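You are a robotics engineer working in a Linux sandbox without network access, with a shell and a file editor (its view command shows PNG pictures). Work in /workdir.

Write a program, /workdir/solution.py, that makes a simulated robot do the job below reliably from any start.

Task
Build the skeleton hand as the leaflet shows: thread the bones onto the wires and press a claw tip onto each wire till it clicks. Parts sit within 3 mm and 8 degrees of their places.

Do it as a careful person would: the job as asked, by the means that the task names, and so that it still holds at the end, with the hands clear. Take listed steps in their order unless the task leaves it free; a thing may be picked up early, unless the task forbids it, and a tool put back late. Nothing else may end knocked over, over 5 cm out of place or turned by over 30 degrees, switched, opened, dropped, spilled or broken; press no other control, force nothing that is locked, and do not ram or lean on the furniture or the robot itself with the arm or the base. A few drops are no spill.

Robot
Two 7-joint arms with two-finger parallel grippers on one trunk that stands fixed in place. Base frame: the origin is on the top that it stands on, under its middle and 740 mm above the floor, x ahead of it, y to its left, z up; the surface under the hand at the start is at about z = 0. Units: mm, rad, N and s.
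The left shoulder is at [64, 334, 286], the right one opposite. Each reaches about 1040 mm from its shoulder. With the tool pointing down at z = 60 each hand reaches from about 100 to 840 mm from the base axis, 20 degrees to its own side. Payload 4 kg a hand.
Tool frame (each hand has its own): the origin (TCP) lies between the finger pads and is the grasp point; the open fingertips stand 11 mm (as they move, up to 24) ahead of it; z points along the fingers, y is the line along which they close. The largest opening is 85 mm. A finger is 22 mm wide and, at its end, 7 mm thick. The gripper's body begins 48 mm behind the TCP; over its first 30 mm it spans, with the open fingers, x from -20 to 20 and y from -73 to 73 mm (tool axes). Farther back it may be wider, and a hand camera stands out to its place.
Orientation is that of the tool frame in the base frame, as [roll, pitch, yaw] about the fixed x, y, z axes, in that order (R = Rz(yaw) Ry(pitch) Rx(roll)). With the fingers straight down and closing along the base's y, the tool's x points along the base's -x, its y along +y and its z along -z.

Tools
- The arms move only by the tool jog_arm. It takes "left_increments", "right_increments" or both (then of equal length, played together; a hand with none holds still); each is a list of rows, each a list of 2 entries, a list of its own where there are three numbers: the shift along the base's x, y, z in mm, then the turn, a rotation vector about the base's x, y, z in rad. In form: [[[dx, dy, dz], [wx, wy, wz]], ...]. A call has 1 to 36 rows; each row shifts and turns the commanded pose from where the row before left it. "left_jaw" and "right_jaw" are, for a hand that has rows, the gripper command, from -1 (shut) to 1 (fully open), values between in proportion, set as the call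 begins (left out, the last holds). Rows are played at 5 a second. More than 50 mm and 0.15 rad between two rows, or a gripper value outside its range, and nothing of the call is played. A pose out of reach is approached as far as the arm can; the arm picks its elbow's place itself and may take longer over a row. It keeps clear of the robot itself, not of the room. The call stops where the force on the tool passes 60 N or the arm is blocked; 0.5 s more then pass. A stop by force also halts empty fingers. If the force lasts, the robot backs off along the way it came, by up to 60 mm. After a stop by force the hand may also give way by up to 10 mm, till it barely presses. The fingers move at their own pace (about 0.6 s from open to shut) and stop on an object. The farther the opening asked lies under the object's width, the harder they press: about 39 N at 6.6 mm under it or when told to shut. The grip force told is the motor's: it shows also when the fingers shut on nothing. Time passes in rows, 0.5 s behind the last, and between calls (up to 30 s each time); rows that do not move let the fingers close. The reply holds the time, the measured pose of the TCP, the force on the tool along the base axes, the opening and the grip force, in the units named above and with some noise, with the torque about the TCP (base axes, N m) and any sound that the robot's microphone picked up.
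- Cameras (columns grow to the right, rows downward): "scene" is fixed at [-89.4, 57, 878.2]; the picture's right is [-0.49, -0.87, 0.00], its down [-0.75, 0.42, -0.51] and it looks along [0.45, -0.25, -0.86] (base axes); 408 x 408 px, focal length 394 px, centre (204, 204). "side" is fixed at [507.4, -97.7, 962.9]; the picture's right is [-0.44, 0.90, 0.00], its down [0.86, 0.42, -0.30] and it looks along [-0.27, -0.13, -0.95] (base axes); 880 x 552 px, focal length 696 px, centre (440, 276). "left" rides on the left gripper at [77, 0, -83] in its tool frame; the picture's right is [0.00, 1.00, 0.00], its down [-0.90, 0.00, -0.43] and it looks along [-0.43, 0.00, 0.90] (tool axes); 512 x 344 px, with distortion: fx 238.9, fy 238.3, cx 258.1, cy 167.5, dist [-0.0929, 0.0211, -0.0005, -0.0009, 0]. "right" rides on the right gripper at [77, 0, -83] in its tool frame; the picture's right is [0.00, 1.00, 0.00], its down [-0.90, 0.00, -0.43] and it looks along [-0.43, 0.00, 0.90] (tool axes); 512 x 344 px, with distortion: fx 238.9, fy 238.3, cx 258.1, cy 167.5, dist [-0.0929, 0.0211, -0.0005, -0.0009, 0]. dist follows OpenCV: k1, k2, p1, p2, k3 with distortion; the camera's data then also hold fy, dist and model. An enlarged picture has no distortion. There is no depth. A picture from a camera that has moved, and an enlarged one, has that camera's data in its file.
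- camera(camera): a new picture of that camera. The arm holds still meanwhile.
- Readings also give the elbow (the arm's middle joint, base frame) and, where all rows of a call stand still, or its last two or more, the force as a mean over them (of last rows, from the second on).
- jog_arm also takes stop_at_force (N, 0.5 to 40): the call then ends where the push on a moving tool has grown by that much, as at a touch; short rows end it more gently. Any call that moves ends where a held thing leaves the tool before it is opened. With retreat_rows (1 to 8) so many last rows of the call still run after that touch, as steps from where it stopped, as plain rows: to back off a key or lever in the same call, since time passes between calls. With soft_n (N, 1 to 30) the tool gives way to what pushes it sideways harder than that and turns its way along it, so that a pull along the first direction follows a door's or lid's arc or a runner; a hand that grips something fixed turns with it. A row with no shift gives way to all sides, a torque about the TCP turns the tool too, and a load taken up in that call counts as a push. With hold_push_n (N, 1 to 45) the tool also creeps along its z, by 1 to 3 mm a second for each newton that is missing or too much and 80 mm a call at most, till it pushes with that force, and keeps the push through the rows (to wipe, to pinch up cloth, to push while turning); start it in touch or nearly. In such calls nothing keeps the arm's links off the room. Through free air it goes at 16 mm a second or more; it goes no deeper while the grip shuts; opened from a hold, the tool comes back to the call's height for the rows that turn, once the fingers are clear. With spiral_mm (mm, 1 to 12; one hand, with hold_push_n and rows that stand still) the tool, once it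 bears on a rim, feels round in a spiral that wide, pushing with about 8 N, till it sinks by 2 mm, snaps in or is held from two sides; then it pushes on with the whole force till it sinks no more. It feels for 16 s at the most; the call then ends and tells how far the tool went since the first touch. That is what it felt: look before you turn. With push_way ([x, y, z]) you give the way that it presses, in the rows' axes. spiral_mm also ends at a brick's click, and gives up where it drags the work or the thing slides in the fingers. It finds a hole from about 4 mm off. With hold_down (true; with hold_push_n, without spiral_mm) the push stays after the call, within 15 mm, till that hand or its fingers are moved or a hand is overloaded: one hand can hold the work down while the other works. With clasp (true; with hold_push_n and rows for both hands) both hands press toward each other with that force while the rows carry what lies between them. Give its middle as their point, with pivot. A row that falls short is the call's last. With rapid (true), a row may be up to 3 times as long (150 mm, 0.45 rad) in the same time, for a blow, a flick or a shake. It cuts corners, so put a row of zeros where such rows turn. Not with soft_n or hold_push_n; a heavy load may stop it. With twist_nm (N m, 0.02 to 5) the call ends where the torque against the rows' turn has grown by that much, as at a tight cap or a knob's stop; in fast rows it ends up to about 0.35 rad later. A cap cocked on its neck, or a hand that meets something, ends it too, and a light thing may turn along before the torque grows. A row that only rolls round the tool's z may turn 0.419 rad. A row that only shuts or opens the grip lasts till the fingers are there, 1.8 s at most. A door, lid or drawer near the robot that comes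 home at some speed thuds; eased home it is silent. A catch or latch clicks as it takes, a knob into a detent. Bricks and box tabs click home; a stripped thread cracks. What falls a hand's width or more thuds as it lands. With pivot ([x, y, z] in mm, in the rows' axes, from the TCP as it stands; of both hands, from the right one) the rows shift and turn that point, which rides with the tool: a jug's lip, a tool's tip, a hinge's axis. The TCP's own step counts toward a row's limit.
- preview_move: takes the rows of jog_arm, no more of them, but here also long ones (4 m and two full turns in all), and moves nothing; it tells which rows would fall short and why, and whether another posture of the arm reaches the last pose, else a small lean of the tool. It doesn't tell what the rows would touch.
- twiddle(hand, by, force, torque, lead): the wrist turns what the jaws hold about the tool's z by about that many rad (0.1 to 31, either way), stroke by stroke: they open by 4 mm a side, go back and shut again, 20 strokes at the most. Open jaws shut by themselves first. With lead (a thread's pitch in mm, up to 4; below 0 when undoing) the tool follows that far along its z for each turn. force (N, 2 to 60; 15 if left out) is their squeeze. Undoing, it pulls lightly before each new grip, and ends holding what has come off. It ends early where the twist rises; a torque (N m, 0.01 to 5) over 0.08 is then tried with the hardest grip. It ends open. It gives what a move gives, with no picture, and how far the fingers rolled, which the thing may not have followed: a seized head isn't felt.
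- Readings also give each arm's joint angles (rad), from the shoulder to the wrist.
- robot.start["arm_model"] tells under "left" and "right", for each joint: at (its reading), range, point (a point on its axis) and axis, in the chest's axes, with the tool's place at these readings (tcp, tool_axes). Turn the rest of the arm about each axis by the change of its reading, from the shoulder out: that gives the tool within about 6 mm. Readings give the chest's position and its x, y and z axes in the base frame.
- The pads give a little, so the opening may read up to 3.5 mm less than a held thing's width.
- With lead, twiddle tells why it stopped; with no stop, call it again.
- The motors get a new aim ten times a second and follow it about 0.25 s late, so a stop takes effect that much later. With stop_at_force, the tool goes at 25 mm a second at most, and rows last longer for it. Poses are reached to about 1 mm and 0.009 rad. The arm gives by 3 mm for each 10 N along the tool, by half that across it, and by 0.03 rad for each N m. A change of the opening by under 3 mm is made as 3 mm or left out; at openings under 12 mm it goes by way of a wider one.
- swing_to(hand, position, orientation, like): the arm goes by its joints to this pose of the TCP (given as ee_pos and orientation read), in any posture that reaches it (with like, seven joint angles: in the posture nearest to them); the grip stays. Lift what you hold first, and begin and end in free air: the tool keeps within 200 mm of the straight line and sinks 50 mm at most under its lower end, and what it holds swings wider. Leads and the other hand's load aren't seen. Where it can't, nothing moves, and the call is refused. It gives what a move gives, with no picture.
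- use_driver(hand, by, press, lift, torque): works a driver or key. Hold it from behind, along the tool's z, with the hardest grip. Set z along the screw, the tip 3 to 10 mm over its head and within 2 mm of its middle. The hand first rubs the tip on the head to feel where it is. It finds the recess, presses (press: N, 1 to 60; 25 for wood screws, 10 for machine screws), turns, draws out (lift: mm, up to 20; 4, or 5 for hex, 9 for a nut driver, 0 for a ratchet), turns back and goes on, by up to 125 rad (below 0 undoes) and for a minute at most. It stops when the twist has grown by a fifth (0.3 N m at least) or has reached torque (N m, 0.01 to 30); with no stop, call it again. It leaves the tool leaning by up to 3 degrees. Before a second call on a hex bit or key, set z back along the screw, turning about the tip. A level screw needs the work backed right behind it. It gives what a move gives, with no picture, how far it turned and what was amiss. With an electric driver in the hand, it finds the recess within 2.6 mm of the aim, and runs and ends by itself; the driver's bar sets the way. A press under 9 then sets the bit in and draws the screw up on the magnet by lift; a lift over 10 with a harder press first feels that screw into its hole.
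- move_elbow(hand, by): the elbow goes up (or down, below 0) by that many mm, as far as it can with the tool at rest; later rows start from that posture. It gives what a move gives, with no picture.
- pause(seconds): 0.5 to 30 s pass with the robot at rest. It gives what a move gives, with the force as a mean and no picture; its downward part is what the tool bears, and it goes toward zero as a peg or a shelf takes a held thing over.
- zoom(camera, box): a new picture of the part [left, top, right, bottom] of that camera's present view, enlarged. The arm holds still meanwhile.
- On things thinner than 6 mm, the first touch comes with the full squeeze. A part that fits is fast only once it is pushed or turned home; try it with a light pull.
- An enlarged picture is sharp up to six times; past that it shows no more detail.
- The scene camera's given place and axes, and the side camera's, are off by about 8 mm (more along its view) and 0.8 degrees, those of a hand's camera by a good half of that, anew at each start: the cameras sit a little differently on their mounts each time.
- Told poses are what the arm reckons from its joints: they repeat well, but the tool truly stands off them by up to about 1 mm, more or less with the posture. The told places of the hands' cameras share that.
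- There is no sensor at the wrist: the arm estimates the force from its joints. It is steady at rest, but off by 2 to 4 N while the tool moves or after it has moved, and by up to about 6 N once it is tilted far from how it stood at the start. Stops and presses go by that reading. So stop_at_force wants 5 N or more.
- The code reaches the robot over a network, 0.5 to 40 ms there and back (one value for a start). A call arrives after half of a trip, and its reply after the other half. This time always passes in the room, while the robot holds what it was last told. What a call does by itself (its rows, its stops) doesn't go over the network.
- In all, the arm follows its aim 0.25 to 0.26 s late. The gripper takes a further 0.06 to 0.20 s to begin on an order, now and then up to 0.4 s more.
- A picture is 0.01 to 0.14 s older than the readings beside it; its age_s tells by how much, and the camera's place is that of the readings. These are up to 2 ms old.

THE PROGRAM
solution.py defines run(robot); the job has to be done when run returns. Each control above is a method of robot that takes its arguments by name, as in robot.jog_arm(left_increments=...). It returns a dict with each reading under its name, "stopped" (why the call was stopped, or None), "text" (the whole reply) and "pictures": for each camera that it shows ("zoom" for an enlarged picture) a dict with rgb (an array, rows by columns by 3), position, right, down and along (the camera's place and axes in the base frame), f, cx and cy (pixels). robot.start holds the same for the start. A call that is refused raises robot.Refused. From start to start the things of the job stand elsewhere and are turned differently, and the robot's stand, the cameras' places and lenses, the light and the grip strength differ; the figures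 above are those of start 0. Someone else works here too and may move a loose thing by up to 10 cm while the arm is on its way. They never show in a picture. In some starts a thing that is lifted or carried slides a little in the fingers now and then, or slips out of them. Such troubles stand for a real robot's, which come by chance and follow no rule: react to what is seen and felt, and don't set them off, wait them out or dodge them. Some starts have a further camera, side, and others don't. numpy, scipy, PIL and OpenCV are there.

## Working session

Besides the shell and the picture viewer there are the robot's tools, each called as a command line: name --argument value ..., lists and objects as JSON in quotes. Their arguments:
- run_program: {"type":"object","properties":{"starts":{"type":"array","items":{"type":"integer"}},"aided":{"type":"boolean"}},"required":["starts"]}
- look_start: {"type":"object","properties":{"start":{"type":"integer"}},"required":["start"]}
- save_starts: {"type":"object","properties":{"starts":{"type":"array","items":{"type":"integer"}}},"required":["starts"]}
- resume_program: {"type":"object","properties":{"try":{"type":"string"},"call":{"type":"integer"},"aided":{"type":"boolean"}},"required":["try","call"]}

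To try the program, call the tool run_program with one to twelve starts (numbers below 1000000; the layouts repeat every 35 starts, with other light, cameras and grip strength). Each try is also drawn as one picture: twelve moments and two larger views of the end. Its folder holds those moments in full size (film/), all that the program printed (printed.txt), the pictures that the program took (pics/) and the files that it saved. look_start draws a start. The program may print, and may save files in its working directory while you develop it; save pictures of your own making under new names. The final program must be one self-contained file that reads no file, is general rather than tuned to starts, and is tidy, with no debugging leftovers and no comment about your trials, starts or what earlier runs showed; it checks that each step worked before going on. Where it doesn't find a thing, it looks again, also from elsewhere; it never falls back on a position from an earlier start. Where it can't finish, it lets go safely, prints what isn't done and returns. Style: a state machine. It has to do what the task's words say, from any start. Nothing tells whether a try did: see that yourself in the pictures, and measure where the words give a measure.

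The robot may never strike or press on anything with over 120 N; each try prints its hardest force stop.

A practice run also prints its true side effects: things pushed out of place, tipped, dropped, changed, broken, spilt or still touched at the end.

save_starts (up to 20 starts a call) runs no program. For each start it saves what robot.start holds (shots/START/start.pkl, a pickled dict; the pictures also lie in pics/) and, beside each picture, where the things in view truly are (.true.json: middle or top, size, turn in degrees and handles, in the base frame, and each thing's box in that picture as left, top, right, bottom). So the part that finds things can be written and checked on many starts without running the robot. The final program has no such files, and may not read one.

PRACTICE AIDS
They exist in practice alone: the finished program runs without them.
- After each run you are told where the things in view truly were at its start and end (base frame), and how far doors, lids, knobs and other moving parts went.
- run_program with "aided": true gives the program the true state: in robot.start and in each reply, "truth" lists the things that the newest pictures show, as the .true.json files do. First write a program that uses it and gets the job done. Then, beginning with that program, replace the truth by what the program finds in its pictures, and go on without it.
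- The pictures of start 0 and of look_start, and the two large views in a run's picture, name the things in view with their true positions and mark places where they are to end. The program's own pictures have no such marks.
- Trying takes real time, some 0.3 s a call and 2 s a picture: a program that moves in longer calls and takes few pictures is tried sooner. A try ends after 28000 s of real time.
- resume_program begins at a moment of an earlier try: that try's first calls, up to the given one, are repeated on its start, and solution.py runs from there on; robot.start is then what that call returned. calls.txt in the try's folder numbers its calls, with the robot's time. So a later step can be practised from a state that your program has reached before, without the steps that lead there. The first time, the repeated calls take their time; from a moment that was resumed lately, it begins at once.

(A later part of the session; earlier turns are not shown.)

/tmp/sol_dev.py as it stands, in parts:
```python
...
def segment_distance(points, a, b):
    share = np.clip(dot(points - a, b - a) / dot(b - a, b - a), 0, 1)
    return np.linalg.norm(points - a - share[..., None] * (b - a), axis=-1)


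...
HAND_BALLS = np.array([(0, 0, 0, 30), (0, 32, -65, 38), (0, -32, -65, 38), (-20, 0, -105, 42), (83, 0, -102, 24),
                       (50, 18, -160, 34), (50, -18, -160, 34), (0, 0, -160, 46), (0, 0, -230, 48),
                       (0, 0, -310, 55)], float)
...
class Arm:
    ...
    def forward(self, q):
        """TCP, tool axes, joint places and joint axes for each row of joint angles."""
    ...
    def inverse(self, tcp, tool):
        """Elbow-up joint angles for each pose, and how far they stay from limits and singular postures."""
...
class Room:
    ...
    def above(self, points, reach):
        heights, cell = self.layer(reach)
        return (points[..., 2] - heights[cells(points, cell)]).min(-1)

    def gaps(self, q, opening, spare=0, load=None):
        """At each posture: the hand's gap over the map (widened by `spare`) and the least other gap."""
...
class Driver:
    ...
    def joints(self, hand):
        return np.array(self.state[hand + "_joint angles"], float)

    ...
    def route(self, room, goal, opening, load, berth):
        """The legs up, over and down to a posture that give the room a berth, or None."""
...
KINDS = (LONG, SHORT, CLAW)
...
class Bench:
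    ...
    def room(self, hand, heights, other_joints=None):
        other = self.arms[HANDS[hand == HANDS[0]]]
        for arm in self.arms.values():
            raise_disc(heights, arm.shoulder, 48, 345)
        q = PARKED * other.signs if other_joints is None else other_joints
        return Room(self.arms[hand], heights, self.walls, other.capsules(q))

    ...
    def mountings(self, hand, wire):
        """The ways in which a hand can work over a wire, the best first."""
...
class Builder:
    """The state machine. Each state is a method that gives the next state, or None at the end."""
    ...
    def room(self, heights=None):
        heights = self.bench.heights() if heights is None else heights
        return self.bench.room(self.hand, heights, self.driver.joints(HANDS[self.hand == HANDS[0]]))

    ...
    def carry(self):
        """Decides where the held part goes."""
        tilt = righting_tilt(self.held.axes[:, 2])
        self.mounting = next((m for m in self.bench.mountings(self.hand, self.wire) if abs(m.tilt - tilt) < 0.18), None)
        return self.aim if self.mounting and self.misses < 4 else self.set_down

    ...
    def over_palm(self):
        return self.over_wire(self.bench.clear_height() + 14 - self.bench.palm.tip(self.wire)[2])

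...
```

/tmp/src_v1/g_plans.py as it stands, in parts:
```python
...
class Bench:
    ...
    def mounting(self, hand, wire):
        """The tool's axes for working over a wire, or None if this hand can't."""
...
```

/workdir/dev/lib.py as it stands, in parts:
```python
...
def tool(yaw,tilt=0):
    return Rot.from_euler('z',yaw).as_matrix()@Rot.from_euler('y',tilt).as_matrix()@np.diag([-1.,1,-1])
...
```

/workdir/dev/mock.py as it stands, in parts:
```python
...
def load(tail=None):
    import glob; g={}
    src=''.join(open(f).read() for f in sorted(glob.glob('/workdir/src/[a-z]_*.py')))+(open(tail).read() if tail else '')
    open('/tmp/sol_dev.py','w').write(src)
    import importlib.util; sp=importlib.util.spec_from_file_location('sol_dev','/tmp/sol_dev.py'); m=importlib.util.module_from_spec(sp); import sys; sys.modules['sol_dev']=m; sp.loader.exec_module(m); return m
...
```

View /workdir/v/a.png

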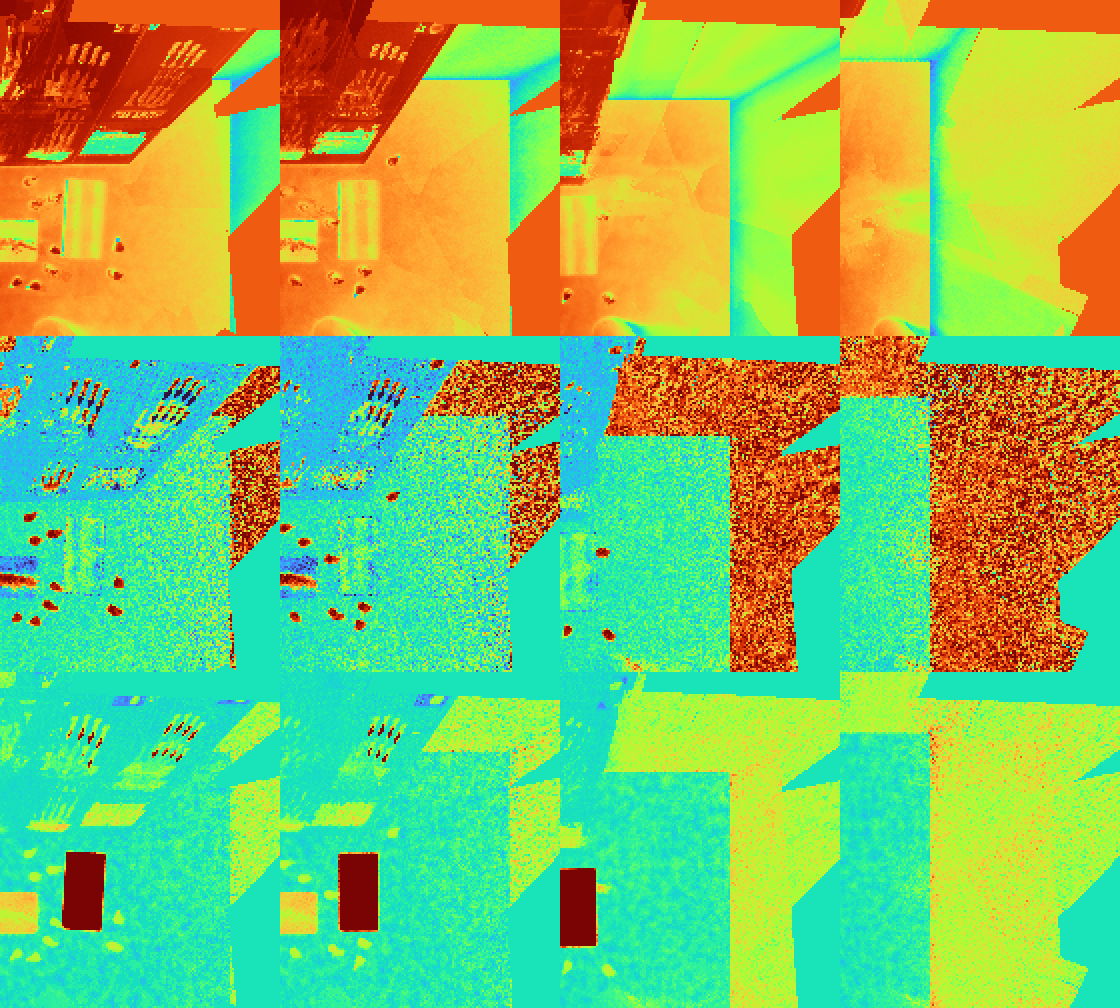

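```bash
cd /workdir; grep "^\[" runs/022_start2/log.txt | awk '{printf "%s%s ", $1, substr($3,1,4) substr($4,1,1)}' | sed 's/\[[0-9]*\]\(CARR\|INSP\|THRE\|CHEC\|RECO\)[lr] //g' | cut -c1-2300; echo; grep TROUBLE runs/022_start2/log.txt | awk 'NR%2' | cut -c1-120; n=$(grep "CHECK" runs/022_start2/log.txt | tail -1 | tr -d '[' | awk '{print $1+4}'); W=200 ./lv 022_start2 $n $((n+100)) | grep -v "CHOOSE\|INSPECT" | head -40
```

```text
[0]RISEr [2]SURVr [94]CHOOl [98]PICKl [106]AIMl [123]CHOOl [127]PICKl [137]AIMl [144]AIMl [151]AIMl [158]AIMl [165]SET_l [174]CHOOl [178]PICKl [188]AIMl [192]SURVl [278]CHOOl [278]AIMl [285]AIMl [292]AIMl [299]AIMl [306]SET_l [315]CHOOl [319]PICKl [329]AIMl [333]SURVl [420]CHOOl [420]AIMl [427]AIMl [434]AIMl [441]AIMl [448]SET_l [457]CHOOl [461]PICKl [471]AIMl [475]SURVl [564]CHOOl [564]AIMl [583]CHOOl [587]PICKl [597]AIMl [616]CHOOl [622]PICKr [632]AIMr [649]CHOOr [653]PICKr [663]AIMr [682]CHOOr [688]PICKl [698]AIMl [721]CHOOl [725]PICKl [732]AIMl [743]BACKl [744]AIMl [761]CHOOl [767]PICKr [777]AIMr [796]CHOOr [800]PICKr [810]AIMr [829]CHOOr [833]CHOOr [839]PICKl [849]SET_l [862]CHOOl [866]PICKl [875]SET_l [887]CHOOl [891]PICKl [900]AIMl [908]PUSHl [916]CHOOl [920]PICKl [930]SET_l [943]CHOOl [947]PICKl [960]SET_l [969]CHOOl [973]PICKl [982]AIMl [992]PUSHl [1001]PRESl [1019]CHOOl [1023]PICKl [1030]SET_l [1043]CHOOl [1047]PICKl [1057]SET_l [1069]CHOOl [1073]PICKl [1080]AIMl [1090]PUSHl [1098]PRESl [1111]CHOOl [1115]PICKl [1125]SET_l [1131]CHOOl [1135]PICKl [1142]SET_l [1151]CHOOl [1155]PICKl [1162]AIMl [1172]PUSHl [1180]PRESl [1197]CHOOl [1202]PICKl [1214]CHOOl [1218]PICKl [1230]CHOOl [1234]PICKl [1244]CHOOl [1248]PICKl [1260]CHOOl [1264]PICKl [1276]CHOOl [1280]PICKl [1292]CHOOl [1298]PICKr [1309]CHOOr [1309]SURVr [1385]CHOOl [1385]SURVl [1454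]CHOOr [1454]SURVr [1536]CHOOl [1536]SURVl [1605]SURVr [1605]FINIr 

   TROUBLE the arm does not get there [ 183.8 -301.1  314.4] [ 1.32  0.72 -0.02  0.81 -0.09  1.44  0.53]
   TROUBLE the arm does not get there [ 183.1 -300.8  313.8] [ 1.32  0.71 -0.02  0.82 -0.09  1.44  0.53]
   TROUBLE the arm does not get there [ 184.  -299.7  317. ] [ 1.31  0.71 -0.03  0.82 -0.08  1.44  0.53]
   TROUBLE the arm does not get there [ 182.9 -300.7  317.3] [ 1.32  0.71 -0.02  0.81 -0.09  1.45  0.53]
   TROUBLE the arm does not get there [ 183.1 -300.8  294.6] [ 1.31  0.72 -0.03  0.87 -0.08  1.38  0.54]
   TROUBLE the arm does not get there [ 182.9 -300.9  294.7] [ 1.31  0.71 -0.05  0.88 -0.07  1.38  0.53]
 grip left shift part [237.27 -349.49 9.11] [0.56 0.78 -0.28] tcp [235.08 -356.56 36.72] tilt 0 y [-1. 0.09] 36.912862107100665 fail 0.0
 fit inspect [1200, 1202] d [0.39 0.75 0.12] r [-0.12 -0.28 0.14] like [0.96, 0.94]
 fit inspect [1200, 1202] d [0. 0.01 0. ] r [0. -0. -0.01] like [0.96, 0.94]
 grip left shift part [237.66 -348.73 9.11] [0.55 0.78 -0.28] tcp [235.48 -355.8 36.72] tilt 0 y [-1. 0.09] 36.9126674862995 fail 0.0
[1202] t=1464 PICK left ('claw tip', 2)
 fit pick [1205] d [0.35 -0.02 0.02] r [-0.22 0.14 0.01] like [0.88]
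 move 1207 [235.2, -355.8, 40.8] F [1.7, 2.3, -0.5] w 36.8 corner 16.4 
 move 1208 [236.0, -355.9, 41.3] F [1.9, 2.3, -0.3] w 36.8 corner 16.9 
 move 1209 [236.1, -355.9, 40.0] F [1.9, 1.1, -0.2] w 36.8 corner 15.6 
 move 1210 [235.5, -355.9, 41.2] F [1.2, 0.0, -0.1] w 36.8 corner 16.9 
 move 1211 [235.6, -356.3, 36.7] F [0.3, 0.1, -0.6] w 36.8 corner 12.4 
 move 1212 [234.6, -358.3, 42.2] F [0.2, -1.9, 4.6] w 0.0 corner 17.8 
 move 1213 [234.5, -358.3, 42.2] F [0.9, -0.2, -0.7] w 36.8 corner 17.8 
 grip left shift part [238.01 -348.75 9.13] [0.55 0.78 -0.28] tcp [235.82 -355.81 36.75] tilt 0 y [-1. 0.09] 36.90430586706917 fail 1.0
 fit inspect [1216, 1218] d [0.25 1.2 0.02] r [0.79 0.39 0.99] like [0.96, 0.93]
 fit inspect [1216, 1218] d [0.01 0.01 0. ] r [0. -0. 0.02] like [0.96, 0.93]
 grip left shift part [238.27 -347.54 9.12] [0.54 0.8 -0.28] tcp [236.23 -354.65 36.72] tilt 0 y [-1. 0.07] 36.90787559207489 fail 1.0
[1218] t=1494 PICK left ('claw tip', 2)
 fit pick [1221] d [0.51 -0.03 -0.02] r [-0.22 0.21 0.22] like [0.87]
 move 1223 [237.0, -354.6, 41.3] F [0.7, -0.4, 0.7] w 36.8 corner 17.0 
 move 1224 [237.2, -354.5, 40.2] F [0.3, -0.6, -0.4] w 36.8 corner 15.9 
 move 1225 [236.2, -355.0, 41.5] F [2.6, -0.5, -0.4] w 36.8 corner 17.2 
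 move 1226 [236.6, -354.2, 39.9] F [1.3, -0.5, -0.7] w 36.8 corner 15.6 
 move 1227 [236.6, -354.8, 37.0] F [1.9, -0.2, -0.4] w 36.8 corner 12.7 
 move 1228 [236.2, -357.1, 43.0] F [1.2, -1.7, 6.2] w 0.0 corner 18.6 
 move 1229 [236.2, -357.0, 43.0] F [0.9, -0.7, 0.3] w 36.8 corner 18.6 
 grip left shift part [238.79 -347.57 9.09] [0.53 0.8 -0.28] tcp [236.77 -354.68 36.71] tilt 0 y [-1. 0.07] 36.89704055981958 fail 2.0
 fit inspect [1232, 1234] d [3.9 -0.74 0.25] r [-0.26 1.82 7.83] like [0.96, 0.92]
 fit inspect [1232, 1234] d [-0. -0.08 0. ] r [-0. 0. -0.02] like [0.95, 0.92]
 grip left shift part [242.68 -348.38 9.13] [0.41 0.87 -0.28] tcp [241.8 -352.09 36.72] tilt 0 y [-1. -0.08] 37.68821260606383 fail 2.0
[1234] t=1524 PICK left ('claw tip', 2)
 fit pick [1237] d [0.65 -0.19 -0.06] r [-0.44 0.25 0.13] like [0.88]
 move 1239 [242.0, -352.9, 40.2] F [0.1, 0.1, 1.0] w 36.8 corner 15.9 
 move 1240 [242.7, -351.9, 40.9] F [-0.8, 0.3, 0.8] w 36.8 corner 16.6 
 move 1241 [242.9, -352.1, 35.5] F [-0.7, 1.6, 1.1] w 36.8 corner 11.1 
 move 1242 [242.0, -355.0, 43.0] F [-0.2, 0.1, 5.6] w 0.0 corner 18.6 
 move 1243 [241.8, -355.0, 43.2] F [0.0, 1.2, 0.2] w 38.0 corner 18.8 
 grip left shift part [243.33 -348.58 9.07] [0.41 0.87 -0.28] tcp [242.45 -352.27 36.68] tilt 0 y [-1. -0.08] 37.671666589893974 fail 3.0
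 fit inspect [1246, 1248] d [-3.03 3.27 0.28] r [0.26 -0.95 -3.14] like [0.97, 0.93]
 fit inspect [1246, 1248] d [-0.02 0.03 0. ] r [0. -0. -0.14] like [0.97, 0.93]
```

```bash
cd /workdir; cat >> dev/benches.py <<'EOF'
def snap(m,f):
    class U(pickle.Unpickler):
        def persistent_load(u,i): return getattr(m,i[2:]) if i[0]=='g' else m.KINDS[int(i[2:])] if i[0]=='k' else None
    name,n,d=U(io.BytesIO(zlib.decompress(open(glob.glob('/workdir/runs/'+f+'*')[0],'rb').read()))).load(); B=m.Builder.__new__(m.Builder); B.__dict__.update(d); return B
np.set_printoptions(suppress=True,precision=2,linewidth=200)
EOF
cat > /tmp/r.py <<'EOF'
from dev.benches import *
m=load(); B=snap(m,'022_start9/snap/1096_choose'); room=B.room(); arm=room.arm; q0=B.driver.joints(B.hand); g=m.PARKED*arm.signs
print(B.hand,q0,room.gaps(np.array([q0,g]),34)); legs=B.driver.route(room,g,34,None,24); print([len(l) for l in legs]); L=np.vstack(legs); print(arm.forward(L)[0][:,0].max(), room.gaps(L,34)[1].min())
B=snap(m,'022_start2/snap/0137_carry'); B.carry(); tcp,tool=B.over_palm(); print(B.mounting.tilt,B.mounting.sides,tool); room=B.room(); arm=room.arm
for s in B.mounting.sides:
    q=arm.inverse((tcp+s*tool[:,1])[None],tool[None]); print(tcp+s*tool[:,1],q,room.gaps(q[0],20))
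q=np.array([1.32,0.72,-0.02,0.81,-0.09,1.44,0.53]); print(room.gaps(q[None],20), arm.forward(q)[2][0,[3,5]])
for h in m.HANDS: print(h,[[ (round(x.merit,2),round(x.tilt,1)) for x in B.bench.mountings(h,w)[:1]] for w in range(5)])
EOF
./py /tmp/r.py
```

```text
left [ 1.55  1.31  0.49  0.82  0.33  1.58 -2.16] (array([ 47.24, 932.16]), array([-133.05,  214.36]))
[42, 77, 2]
708.6773133110486 -133.04908073455806
0.2 (-56.0, 0.0) [[-0.28 -0.96 -0.06]
 [-0.94  0.29 -0.19]
 [ 0.2   0.   -0.98]]
[ 236.94 -316.76  217.07] (array([[ 1.25,  0.82, -0.  ,  0.91, -0.12,  1.25,  0.64]]), array([0.51])) (array([84.91]), array([48.81]))
[ 183.32 -300.58  217.07] (array([[ 1.33,  0.74, -0.  ,  1.08, -0.11,  1.16,  0.57]]), array([0.68])) (array([76.32]), array([0.88]))
(array([178.17]), array([-0.06])) [[ 134.08   62.57  602.13]
 [ 201.21 -244.36  615.07]]
right [[(np.float64(-0.16), np.float64(-0.2))], [(np.float64(0.05), np.float64(0.0))], [(np.float64(-0.24), np.float64(-0.2))], [(np.float64(-0.49), np.float64(-0.2))], []]
left [[(np.float64(0.4), np.float64(0.0))], [(np.float64(0.4), np.float64(0.0))], [(np.float64(0.29), np.float64(0.0))], [(np.float64(0.29), np.float64(0.0))], [(np.float64(-0.26), np.float64(0.2))]]
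```

```bash
cd /workdir; for s in 0 9 10; do echo == $s; awk '/grip .* shift/{g=$0} / PICK /{if(g){print g; p=1; g=""}} /CHOOSE|SET_DOWN|SEARCH/{if(p){print "  ->",$3}; p=0} p&&/move/&&!/w [34][0-9]\.|w 2[5-9]/{print} /grip .* (lay|stand|mount)/{g=""}' runs/022_start$s/log.txt | sed 's/  */ /g; s/ fail.*//; s/stopped in//' | cut -c1-170; done; grep -B8 "TROUBLE.*left the tool" runs/022_start10/log.txt | grep "grip\|TROUB\|PICK" | cut -c1-150
cat > /tmp/r.py <<'EOF'
from dev.benches import *
m=load(); B=snap(m,'022_start9/snap/1096_choose'); room=B.room(); arm=room.arm; q=B.driver.joints(B.hand)[None]
tcp,tool,J,_=arm.forward(q); print(tcp,J[0,[3,5]], B.driver.joints('right'))
balls=np.r_[tcp+m.HAND_BALLS[:,:3]@tool[0].T, J[0,3]+np.linspace(0,1,6)[:,None]*(J[0,5]-J[0,3])]
print([round(float(room.above(b[None],64))) for b in balls[-8:]]); print([round(float(m.segment_distance(balls,a,b).min()-r)) for a,b,r in room.capsules])
B=snap(m,'022_start2/snap/0137_carry')
for x in B.bench.mountings('left',4)[:14]: print(round(x.merit,2),x.tilt,x.sides,x.tool[:2,1])
B=snap(m,'022_start2/snap/0564_carry')
for x in B.bench.mountings('left',4)[:3]: print('564',round(x.merit,2),x.tilt,x.sides,x.tool[:2,1])
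EOF
./py /tmp/r.py
```

```text
== 0
 grip left shift part [292.02 -62.46 9.13] [ 0.95 -0.15 -0.28] tcp [281.47 -58.92 36.72] tilt 0 y [-0.41 -0.91] 35.52292119120932
 move 638 [281.4, -59.8, 42.2] F [-2.1, 1.1, 8.9] w 0.0 corner 17.8 
 -> CHOOSE
 grip right shift part [ 492.49 -479.57 9.11] [ 0.55 -0.79 -0.28] tcp [ 491.83 -480.9 30.07] tilt 12 y [0.94 0.35] 35.550527948378985
 move 652 [493.1, -480.0, 30.2] F [0.3, -1.0, 2.7] w 19.6 corner 4.1 
 -> SET_DOWN
 grip left shift part [290.74 -80.7 9.12] [ 0.96 -0.03 -0.28] tcp [278.23 -72.36 34.63] tilt -28 y [0.53 0.85] 32.861435083756916
 -> CHOOSE
 grip right shift part [290.22 -80.19 9.12] [ 0.96 -0.04 -0.28] tcp [281.53 -69.21 30.07] tilt -12 y [0.74 0.68] 35.15014597459292
 move 892 [280.8, -67.9, 30.8] F [0.3, -1.2, 5.5] w 20.7 corner 4.7 
 -> SET_DOWN
== 9
 grip left shift part [ 413.08 -232.99 13.06] [ 0.99 -0.01 0.14] tcp [ 413.08 -232.99 28.32] tilt 0 y [0.01 1. ] 32.68962357297343
 move 244 [412.4, -232.9, 27.6] F [-0.2, 0.3, 2.2] w 14.8 corner 3.3 
 -> SET_DOWN
 grip right shift part [159.18 5. 9.11] [ 0.38 -0.88 -0.28] tcp [155.12 25.03 27.23] tilt -28 y [0.99 0.15] 35.564503335379705
 move 992 [155.0, 25.8, 27.1] F [-2.4, 4.0, 0.2] w 17.6 corner 0.5 
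 -> SET_DOWN
 grip right shift part [ 403.98 -297.69 9.13] [ 0.44 0.85 -0.28] tcp [ 399.17 -314.46 30.63] tilt -28 y [-0.98 0.22] 35.45713631237123
 move 1149 [399.5, -319.4, 35.1] F [-2.0, -1.1, 11.7] w 0.0 corner 8.5 
 -> CHOOSE
 grip right shift part [ 410.21 -292.99 9.12] [ 0.76 0.59 -0.28] tcp [ 406.89 -295.55 36.72] tilt 0 y [-0.61 0.79] 33.97924770671669
 move 1162 [405.2, -295.8, 36.6] F [-2.2, 0.6, 0.7] w 16.8 corner 12.3 
 move 1163 [405.5, -297.6, 41.3] F [-3.3, 1.6, 1.2] w 0.0 corner 17.0  row 1 (right hand): the force on the tool passed its limit 
 -> SEARCH
== 10
 grip right shift part [247.6 416.14 9.12] [ 0.66 0.7 -0.28] tcp [238.38 406.39 26.67] tilt 12 y [ 0.73 -0.69] 33.983428282990936
 move 1361 [238.6, 405.0, 26.6] F [-0.5, -0.6, 1.1] w 18.5 corner 0.5 
 -> SET_DOWN
   TROUBLE stopped in row 9 (right hand): the held thing left the tool; the commanded pose is now the measured one [230.1 103.3 216. ] [ 1.15  0.45 -0
   TROUBLE stopped in row 2 (right hand): the held thing left the tool; the commanded pose is now the measured one [315.4 199.7  75.9] [ 1.1   0.88 -0
   TROUBLE stopped in row 2 (right hand): the held thing left the tool; the commanded pose is now the measured one [491.3 -49.4  87.3] [1.11 1.1  0.57
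[[ 358.62 -155.93   70.  ]] [[  73.52  -77.1   391.73]
 [ 180.49 -335.61  248.26]] [ 0.32  0.02 -0.5   0.58  0.02  0.6  -0.01]
[182, 236, 343, 363, 334, 294, -68, 236]
[59, 55, 351, 548, 654, 672, 288, 266, 120, 463]
-0.26 0.2 (-56.0, 0.0) [-0.96  0.29]
-0.31 -0.2 (0.0, 56.0) [ 0.96 -0.29]
-0.33 -0.2 (-29.0, 29.0) [ 0.83 -0.56]
-0.5 0.2 (-56.0, 0.0) [-0.83  0.56]
-0.5 -0.2 (0.0, 56.0) [ 0.83 -0.56]
564 -0.26 0.2 (-56.0, 0.0) [-0.96  0.29]
564 -0.31 -0.2 (0.0, 56.0) [ 0.96 -0.29]
564 -0.33 -0.2 (-29.0, 29.0) [ 0.83 -0.56]
```

```bash
cd /workdir && ls && wc -l src/*.py && cat build.sh && cat dev/ed.py && cat dev/opt.json
```

```text
build.sh
c0.npy
dev
log.txt
lv
mont.py
pics
py
runs
shots
solution.py
src
start0
summ.py
t.py
v
  187 src/a_geometry.py
   73 src/b_room.py
  172 src/c_driver.py
  185 src/d_pictures.py
  202 src/e_shapes.py
  293 src/f_scene.py
  251 src/g_plans.py
  475 src/h_job.py
 1838 total
#!/bin/bash
# usage: build.sh [tail.py]  -> solution.py
cd /workdir; cat src/[a-z]_*.py $1 > solution.py
def ed(name,*pairs):
    import glob; f=glob.glob(f'/workdir/src/{name}*.py')[0]; s=open(f).read()
    for a,b in zip(pairs[::2],pairs[1::2]):
        assert s.count(a)==1,(s.count(a),a); s=s.replace(a,b)
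    open(f,'w').write(s)
{}
```

```bash
cd /workdir && cat src/a_*.py src/b_*.py
```

```text
"""Builds the skeleton hand: threads the bones onto the wires and clicks a claw onto each.

Lengths are in mm and angles in rad; places are in the base frame unless said otherwise.
"""
import collections
import itertools

import cv2
import numpy as np
from scipy import ndimage
from scipy.optimize import least_squares
from scipy.spatial.transform import Rotation

HANDS = ("right", "left")
UP = np.array([0.0, 0.0, 1.0])


# ------------------------------------------------------------------ geometry

def unit(v):
    return v / np.maximum(np.linalg.norm(v, axis=-1, keepdims=True), 1e-9)


def dot(a, b):
    return (a * b).sum(-1)


def wrap(angle):
    return (angle + np.pi) % (2 * np.pi) - np.pi


def heading(azimuth, elevation=0.0):
    azimuth, elevation = np.broadcast_arrays(azimuth, elevation)
    level = np.cos(elevation)
    return np.stack([level * np.cos(azimuth), level * np.sin(azimuth), np.sin(elevation)], -1)


def turn(rotation_vector):
    return Rotation.from_rotvec(rotation_vector).as_matrix()


def turn_between(start, end):
    return Rotation.from_matrix(end @ np.swapaxes(start, -1, -2)).as_rotvec()


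def tool_axes(yaw, tilt=0.0):
    """The tool pointing down, closing level across `yaw`, its back leaning toward `yaw` by `tilt`."""
    yaw, tilt = np.broadcast_arrays(yaw, tilt)
    return np.stack([-heading(yaw, -tilt), heading(yaw + np.pi / 2), -heading(yaw, np.pi / 2 - tilt)], -1)


def circle(count):
    return np.arange(count) * 2 * np.pi / count


def segment_distance(points, a, b):
    share = np.clip(dot(points - a, b - a) / dot(b - a, b - a), 0, 1)
    return np.linalg.norm(points - a - share[..., None] * (b - a), axis=-1)


def lattice(*axes):
    return np.stack(np.meshgrid(*axes, indexing="ij"), -1).reshape(-1, len(axes))


def disc(radius):
    size = 2 * int(np.ceil(radius)) + 1
    return cv2.getStructuringElement(cv2.MORPH_ELLIPSE, (size, size))


# ------------------------------------------------------------------ the robot's body

CAMERA_PLACE = np.array([77.0, 0.0, -83.0])
PAD_HALF_WIDTH = 11.0
PAD_LENGTH = 37.5
LINK_RADIUS = 50.0
PARKED = np.array([0.8, 0.0, 0.0, 0.6, 0.0, 0.6, 0.0])
TRUNK = [((0, 0, 0), (0, 0, 60), 55), ((55, 0, 95), (-90, 0, 95), 32),
         ((10, 0, 100), (-160, 0, 850), 28), ((-130, -60, 900), (-130, 60, 900), 85)]
HAND_BALLS = np.array([(0, 0, 0, 30), (0, 32, -65, 38), (0, -32, -65, 38), (-20, 0, -105, 42), (83, 0, -102, 24),
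                       (50, 18, -160, 34), (50, -18, -160, 34), (0, 0, -160, 46), (0, 0, -230, 48),
                       (0, 0, -310, 55)], float)


def fingertip(opening):
    """How far the fingertips stand ahead of the TCP."""
    return np.sqrt(57.5 ** 2 - (opening / 2 - 5.4) ** 2) - 33.0


def finger_boxes(opening):
    """The two fingers as boxes (least corner, greatest corner) in the tool frame."""
    tip, half = fingertip(opening), opening / 2
    boxes = []
    for width, thickness, back, front in ((PAD_HALF_WIDTH, 7.5, 8, 0), (PAD_HALF_WIDTH, 14, PAD_LENGTH, 8),
                                          (13.5, 25, 46, 30), (19.5, 33, 66, 44)):
        boxes.append(((-width, half, tip - back), (width, half + thickness, tip - front)))
        boxes.append(((-width, -half - thickness, tip - back), (width, -half, tip - front)))
    return np.array(boxes)


BODY_BOXES = np.array([((-20, -68, -95), (20, 68, -48)), ((-56, -17, -122), (-30, 17, -87)),
                       ((38, -16, -121), (102, 16, -83)), ((0, -46, -175), (80, 46, -145))], float)


def box_skin(low, high, step):
    points = lattice(*[np.linspace(a, b, int(np.ceil((b - a) / step)) + 1) for a, b in zip(low, high)])
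    return points[(np.isclose(points, low) | np.isclose(points, high)).any(1)]


def finger_skin(opening):
    """Points on the fingers, for one opening or for each of several."""
    opening = np.asarray(opening, float)[..., None, None]
    return FINGER_SKIN + (opening - 20) / 2 * np.sign(FINGER_SKIN) * (0, 1, 0) + (fingertip(opening) - PAD_FRONT) * UP


PAD_FRONT = float(fingertip(20))
FINGER_SKIN = np.vstack([box_skin(*box, 5.5 if i < 4 else 10) for i, box in enumerate(finger_boxes(20))])
BODY_SKIN = np.vstack([box_skin(*box, 17) for box in BODY_BOXES]
                      + [(38 if z > -130 else 46) * heading(circle(14)) + z * UP for z in range(-80, -260, -22)])


class Arm:
    """The kinematics of one arm."""

    def __init__(self, name, start):
        model = start["arm_model"][name]
        axes, chest = np.array(start["chest axes"]).T, np.array(start["chest position"])
        self.name = name
        self.rest = np.array(model["at"])
        self.low, self.high = np.array(model["range"]).T
        self.points = np.array(model["point"]) @ axes.T + chest
        self.axes = unit(np.array(model["axis"]) @ axes.T)
        self.tcp = axes @ model["tcp"] + chest
        self.tool = Rotation.from_matrix(axes @ np.array(model["tool_axes"]).T).as_matrix()
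        tcp, tool, points, axes = (x[0] for x in self.forward(np.zeros(7)))
        self.upright_tool = tool
        self.signs = np.sign(axes[:, 1] + axes[:, 2])
        self.shoulder = np.r_[points[0, :2], points[1, 2]]
        self.upper, self.fore = points[3, 2] - points[1, 2], points[5, 2] - points[3, 2]
        self.hand_length, self.offset = tcp[2] - points[5, 2], points[5, 1] - points[0, 1]

    def forward(self, q):
        """TCP, tool axes, joint places and joint axes for each row of joint angles."""
        q = np.atleast_2d(q)
        rotation, shift = np.tile(np.eye(3), (len(q), 1, 1)), np.zeros((len(q), 3))
        points, axes = np.empty((2, len(q), 7, 3))
        for j in range(7):
            points[:, j], axes[:, j] = rotation @ self.points[j] + shift, rotation @ self.axes[j]
            rotation = rotation @ turn((q[:, j, None] - self.rest[j]) * self.axes[j])
            shift = points[:, j] - rotation @ self.points[j]
        return rotation @ self.tcp + shift, rotation @ self.tool, points, axes

    def inverse(self, tcp, tool):
        """Elbow-up joint angles for each pose, and how far they stay from limits and singular postures."""
        x, y, z = (tcp - self.hand_length * tool[:, :, 2] - self.shoulder).T
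        out = np.sqrt(np.maximum(x * x + y * y - self.offset ** 2, 1))
        q1 = np.arctan2(y, x) - np.arctan2(self.offset, out)
        cosine = (out * out + z * z - self.upper ** 2 - self.fore ** 2) / (2 * self.upper * self.fore)
        q4 = np.arccos(np.clip(cosine, -1, 1))
        q2 = np.arctan2(out, z) - np.arctan2(self.fore * np.sin(q4), self.upper + self.fore * np.cos(q4))
        forearm = turn(q1[:, None] * UP) @ turn((q2 + q4)[:, None] * [0, 1, 0])
        wrist = np.swapaxes(forearm, 1, 2) @ tool @ self.upright_tool.T
        q5 = np.arctan2(wrist[:, 1, 2], wrist[:, 0, 2])
        q6 = np.arccos(np.clip(wrist[:, 2, 2], -1, 1))
        q7 = np.arctan2(wrist[:, 2, 1], -wrist[:, 2, 0])
        slack = np.min([2.3 - abs(q1), 2.0 - abs(q2), 2 * (2.48 - q4), q4 - 0.4, 2.7 - abs(q5), q6 - 0.2, 1.98 - q6,
                        2.92 - abs(q7), (out - 120) / 200], axis=0)
        return np.c_[q1, q2, 0 * q1, q4, q5, q6, q7] * self.signs, slack

    def follow(self, q, tcp, tool):
        """The joint angles nearest to q that reach the pose, or None."""
        for _ in range(15):
            place, axes, points, joints = (x[0] for x in self.forward(q))
            error = np.r_[(tcp - place) / 300, turn_between(axes, tool)]
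            if np.linalg.norm(error) < 0.002:
                return q
            jacobian = np.c_[np.cross(joints, place - points) / 300, joints].T
            step = jacobian.T @ np.linalg.solve(jacobian @ jacobian.T + 1e-3 * np.eye(6), error)
            q = np.clip(q + step * min(1, 0.3 / abs(step).max()), self.low + 0.02, self.high - 0.02)
        return None

    def capsules(self, q):
        """The arm as (end, end, radius)."""
        tcp, tool, points, _ = (x[0] for x in self.forward(q))
        camera = tcp + tool @ (60, 0, -130)
        return [(self.shoulder * (1, 1, 0), self.shoulder, LINK_RADIUS), (self.shoulder, points[3], LINK_RADIUS + 5),
                (points[3], points[5], LINK_RADIUS), (points[5], tcp - 110 * tool[:, 2], LINK_RADIUS),
                (tcp - 60 * tool[:, 2], tcp - 20 * tool[:, 2], 65), (camera, camera + 1, 55)]


# ------------------------------------------------------------------ room to move

CELL = 2.0
MAP_CORNER = np.array([-500.0, -900.0])
MAP_SHAPE = (652, 900)
MAP_X, MAP_Y = np.meshgrid(*[MAP_CORNER[i] + CELL * (np.arange(MAP_SHAPE[i]) + 0.5) for i in (0, 1)], indexing="ij")


def cells(points, cell=CELL):
    index = ((points[..., :2] - MAP_CORNER) / cell).astype(int)
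    return tuple(np.clip(index[..., i], 0, int(MAP_SHAPE[i] * CELL / cell) - 1) for i in (0, 1))


def raise_disc(heights, centre, radius, top):
    low, high = cells(np.asarray(centre)[:2] - radius), cells(np.asarray(centre)[:2] + radius)
    window = slice(low[0], high[0] + 1), slice(low[1], high[1] + 1)
    inside = np.hypot(MAP_X[window] - centre[0], MAP_Y[window] - centre[1]) <= radius
    heights[window] = np.where(inside, np.maximum(heights[window], top), heights[window])


class Room:
    """What one arm has to keep clear of: a height map, the walls ahead and to the right, and the rest of the robot."""

    def __init__(self, arm, heights, walls, capsules):
        self.arm, self.heights, self.walls = arm, heights, walls
        self.capsules = [(np.array(a, float), np.array(b, float), r) for a, b, r in capsules + TRUNK]
        self.layers = {}

    def layer(self, reach):
        """The height map widened by `reach`, with its cell size."""
        if reach not in self.layers:
            pool = 4 if reach > 30 else 1
            heights = self.heights.reshape(MAP_SHAPE[0] // pool, pool, -1, pool).max((1, 3))
            self.layers[reach] = cv2.dilate(heights, disc(reach / CELL / pool)), CELL * pool
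        return self.layers[reach]

    def above(self, points, reach):
        heights, cell = self.layer(reach)
        return (points[..., 2] - heights[cells(points, cell)]).min(-1)

    def gaps(self, q, opening, spare=0, load=None):
        """At each posture: the hand's gap over the map (widened by `spare`) and the least other gap."""
        tcp, tool, joints, _ = self.arm.forward(q)

        def placed(points):
            return tcp[:, None] + points @ np.swapaxes(tool, 1, 2)

        fingers = finger_skin(opening) if load is None else np.vstack([finger_skin(opening), load])
        hand = np.minimum(self.above(placed(fingers), 2 + spare) - 0.3, self.above(placed(BODY_SKIN), 8 + spare) - 5)
        elbow, wrist = joints[:, 3, None], joints[:, 5, None]
        forearm = elbow + np.linspace(0, 1, 6)[:, None] * (wrist - elbow)
        balls = np.concatenate([placed(HAND_BALLS[:, :3]), forearm], 1)
        radii = np.r_[HAND_BALLS[:, 3], np.full(6, LINK_RADIUS)]
        own = segment_distance(balls[:, :len(HAND_BALLS) - 1], self.arm.shoulder, elbow) - HAND_BALLS[:-1, 3]
        others = [self.above(balls[:, -8:], 64) - 65, own.min(1) - LINK_RADIUS - 12,
                  (self.walls[0] - balls[..., 0] - radii).min(1) - 15, (balls[..., 1] - self.walls[1] - radii).min(1) - 15]
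        others += [(segment_distance(balls, a, b) - radii).min(1) - radius - 12 for a, b, radius in self.capsules]
        return hand, np.min(others, axis=0)

    def ease(self, tcp, tool, opening, rise=0.0, spare=0):
        """How well each pose can be taken, coming straight down from `rise` above it; below zero if it can't."""
        tcp, tool = np.reshape(tcp, (-1, 3)), np.reshape(tool, (-1, 3, 3))
        tcp, tool = tcp + 0 * tool[:, 0], tool + 0 * tcp[:, None]
        (low, slack), (high, high_slack) = self.arm.inverse(tcp, tool), self.arm.inverse(tcp + rise * UP, tool)
        slack = np.min([slack, high_slack, 1.5 - abs(high - low).max(1)], axis=0)
        opening = np.broadcast_to(opening, slack.shape)
        for q in (low, high) if rise else (low,):
            open_ = np.flatnonzero(slack > 0)
            for chunk in (open_[i:i + 400] for i in range(0, len(open_), 400)):
                slack[chunk[np.minimum(*self.gaps(q[chunk], opening[chunk], spare)) < 0]] = -1
        return slack
```

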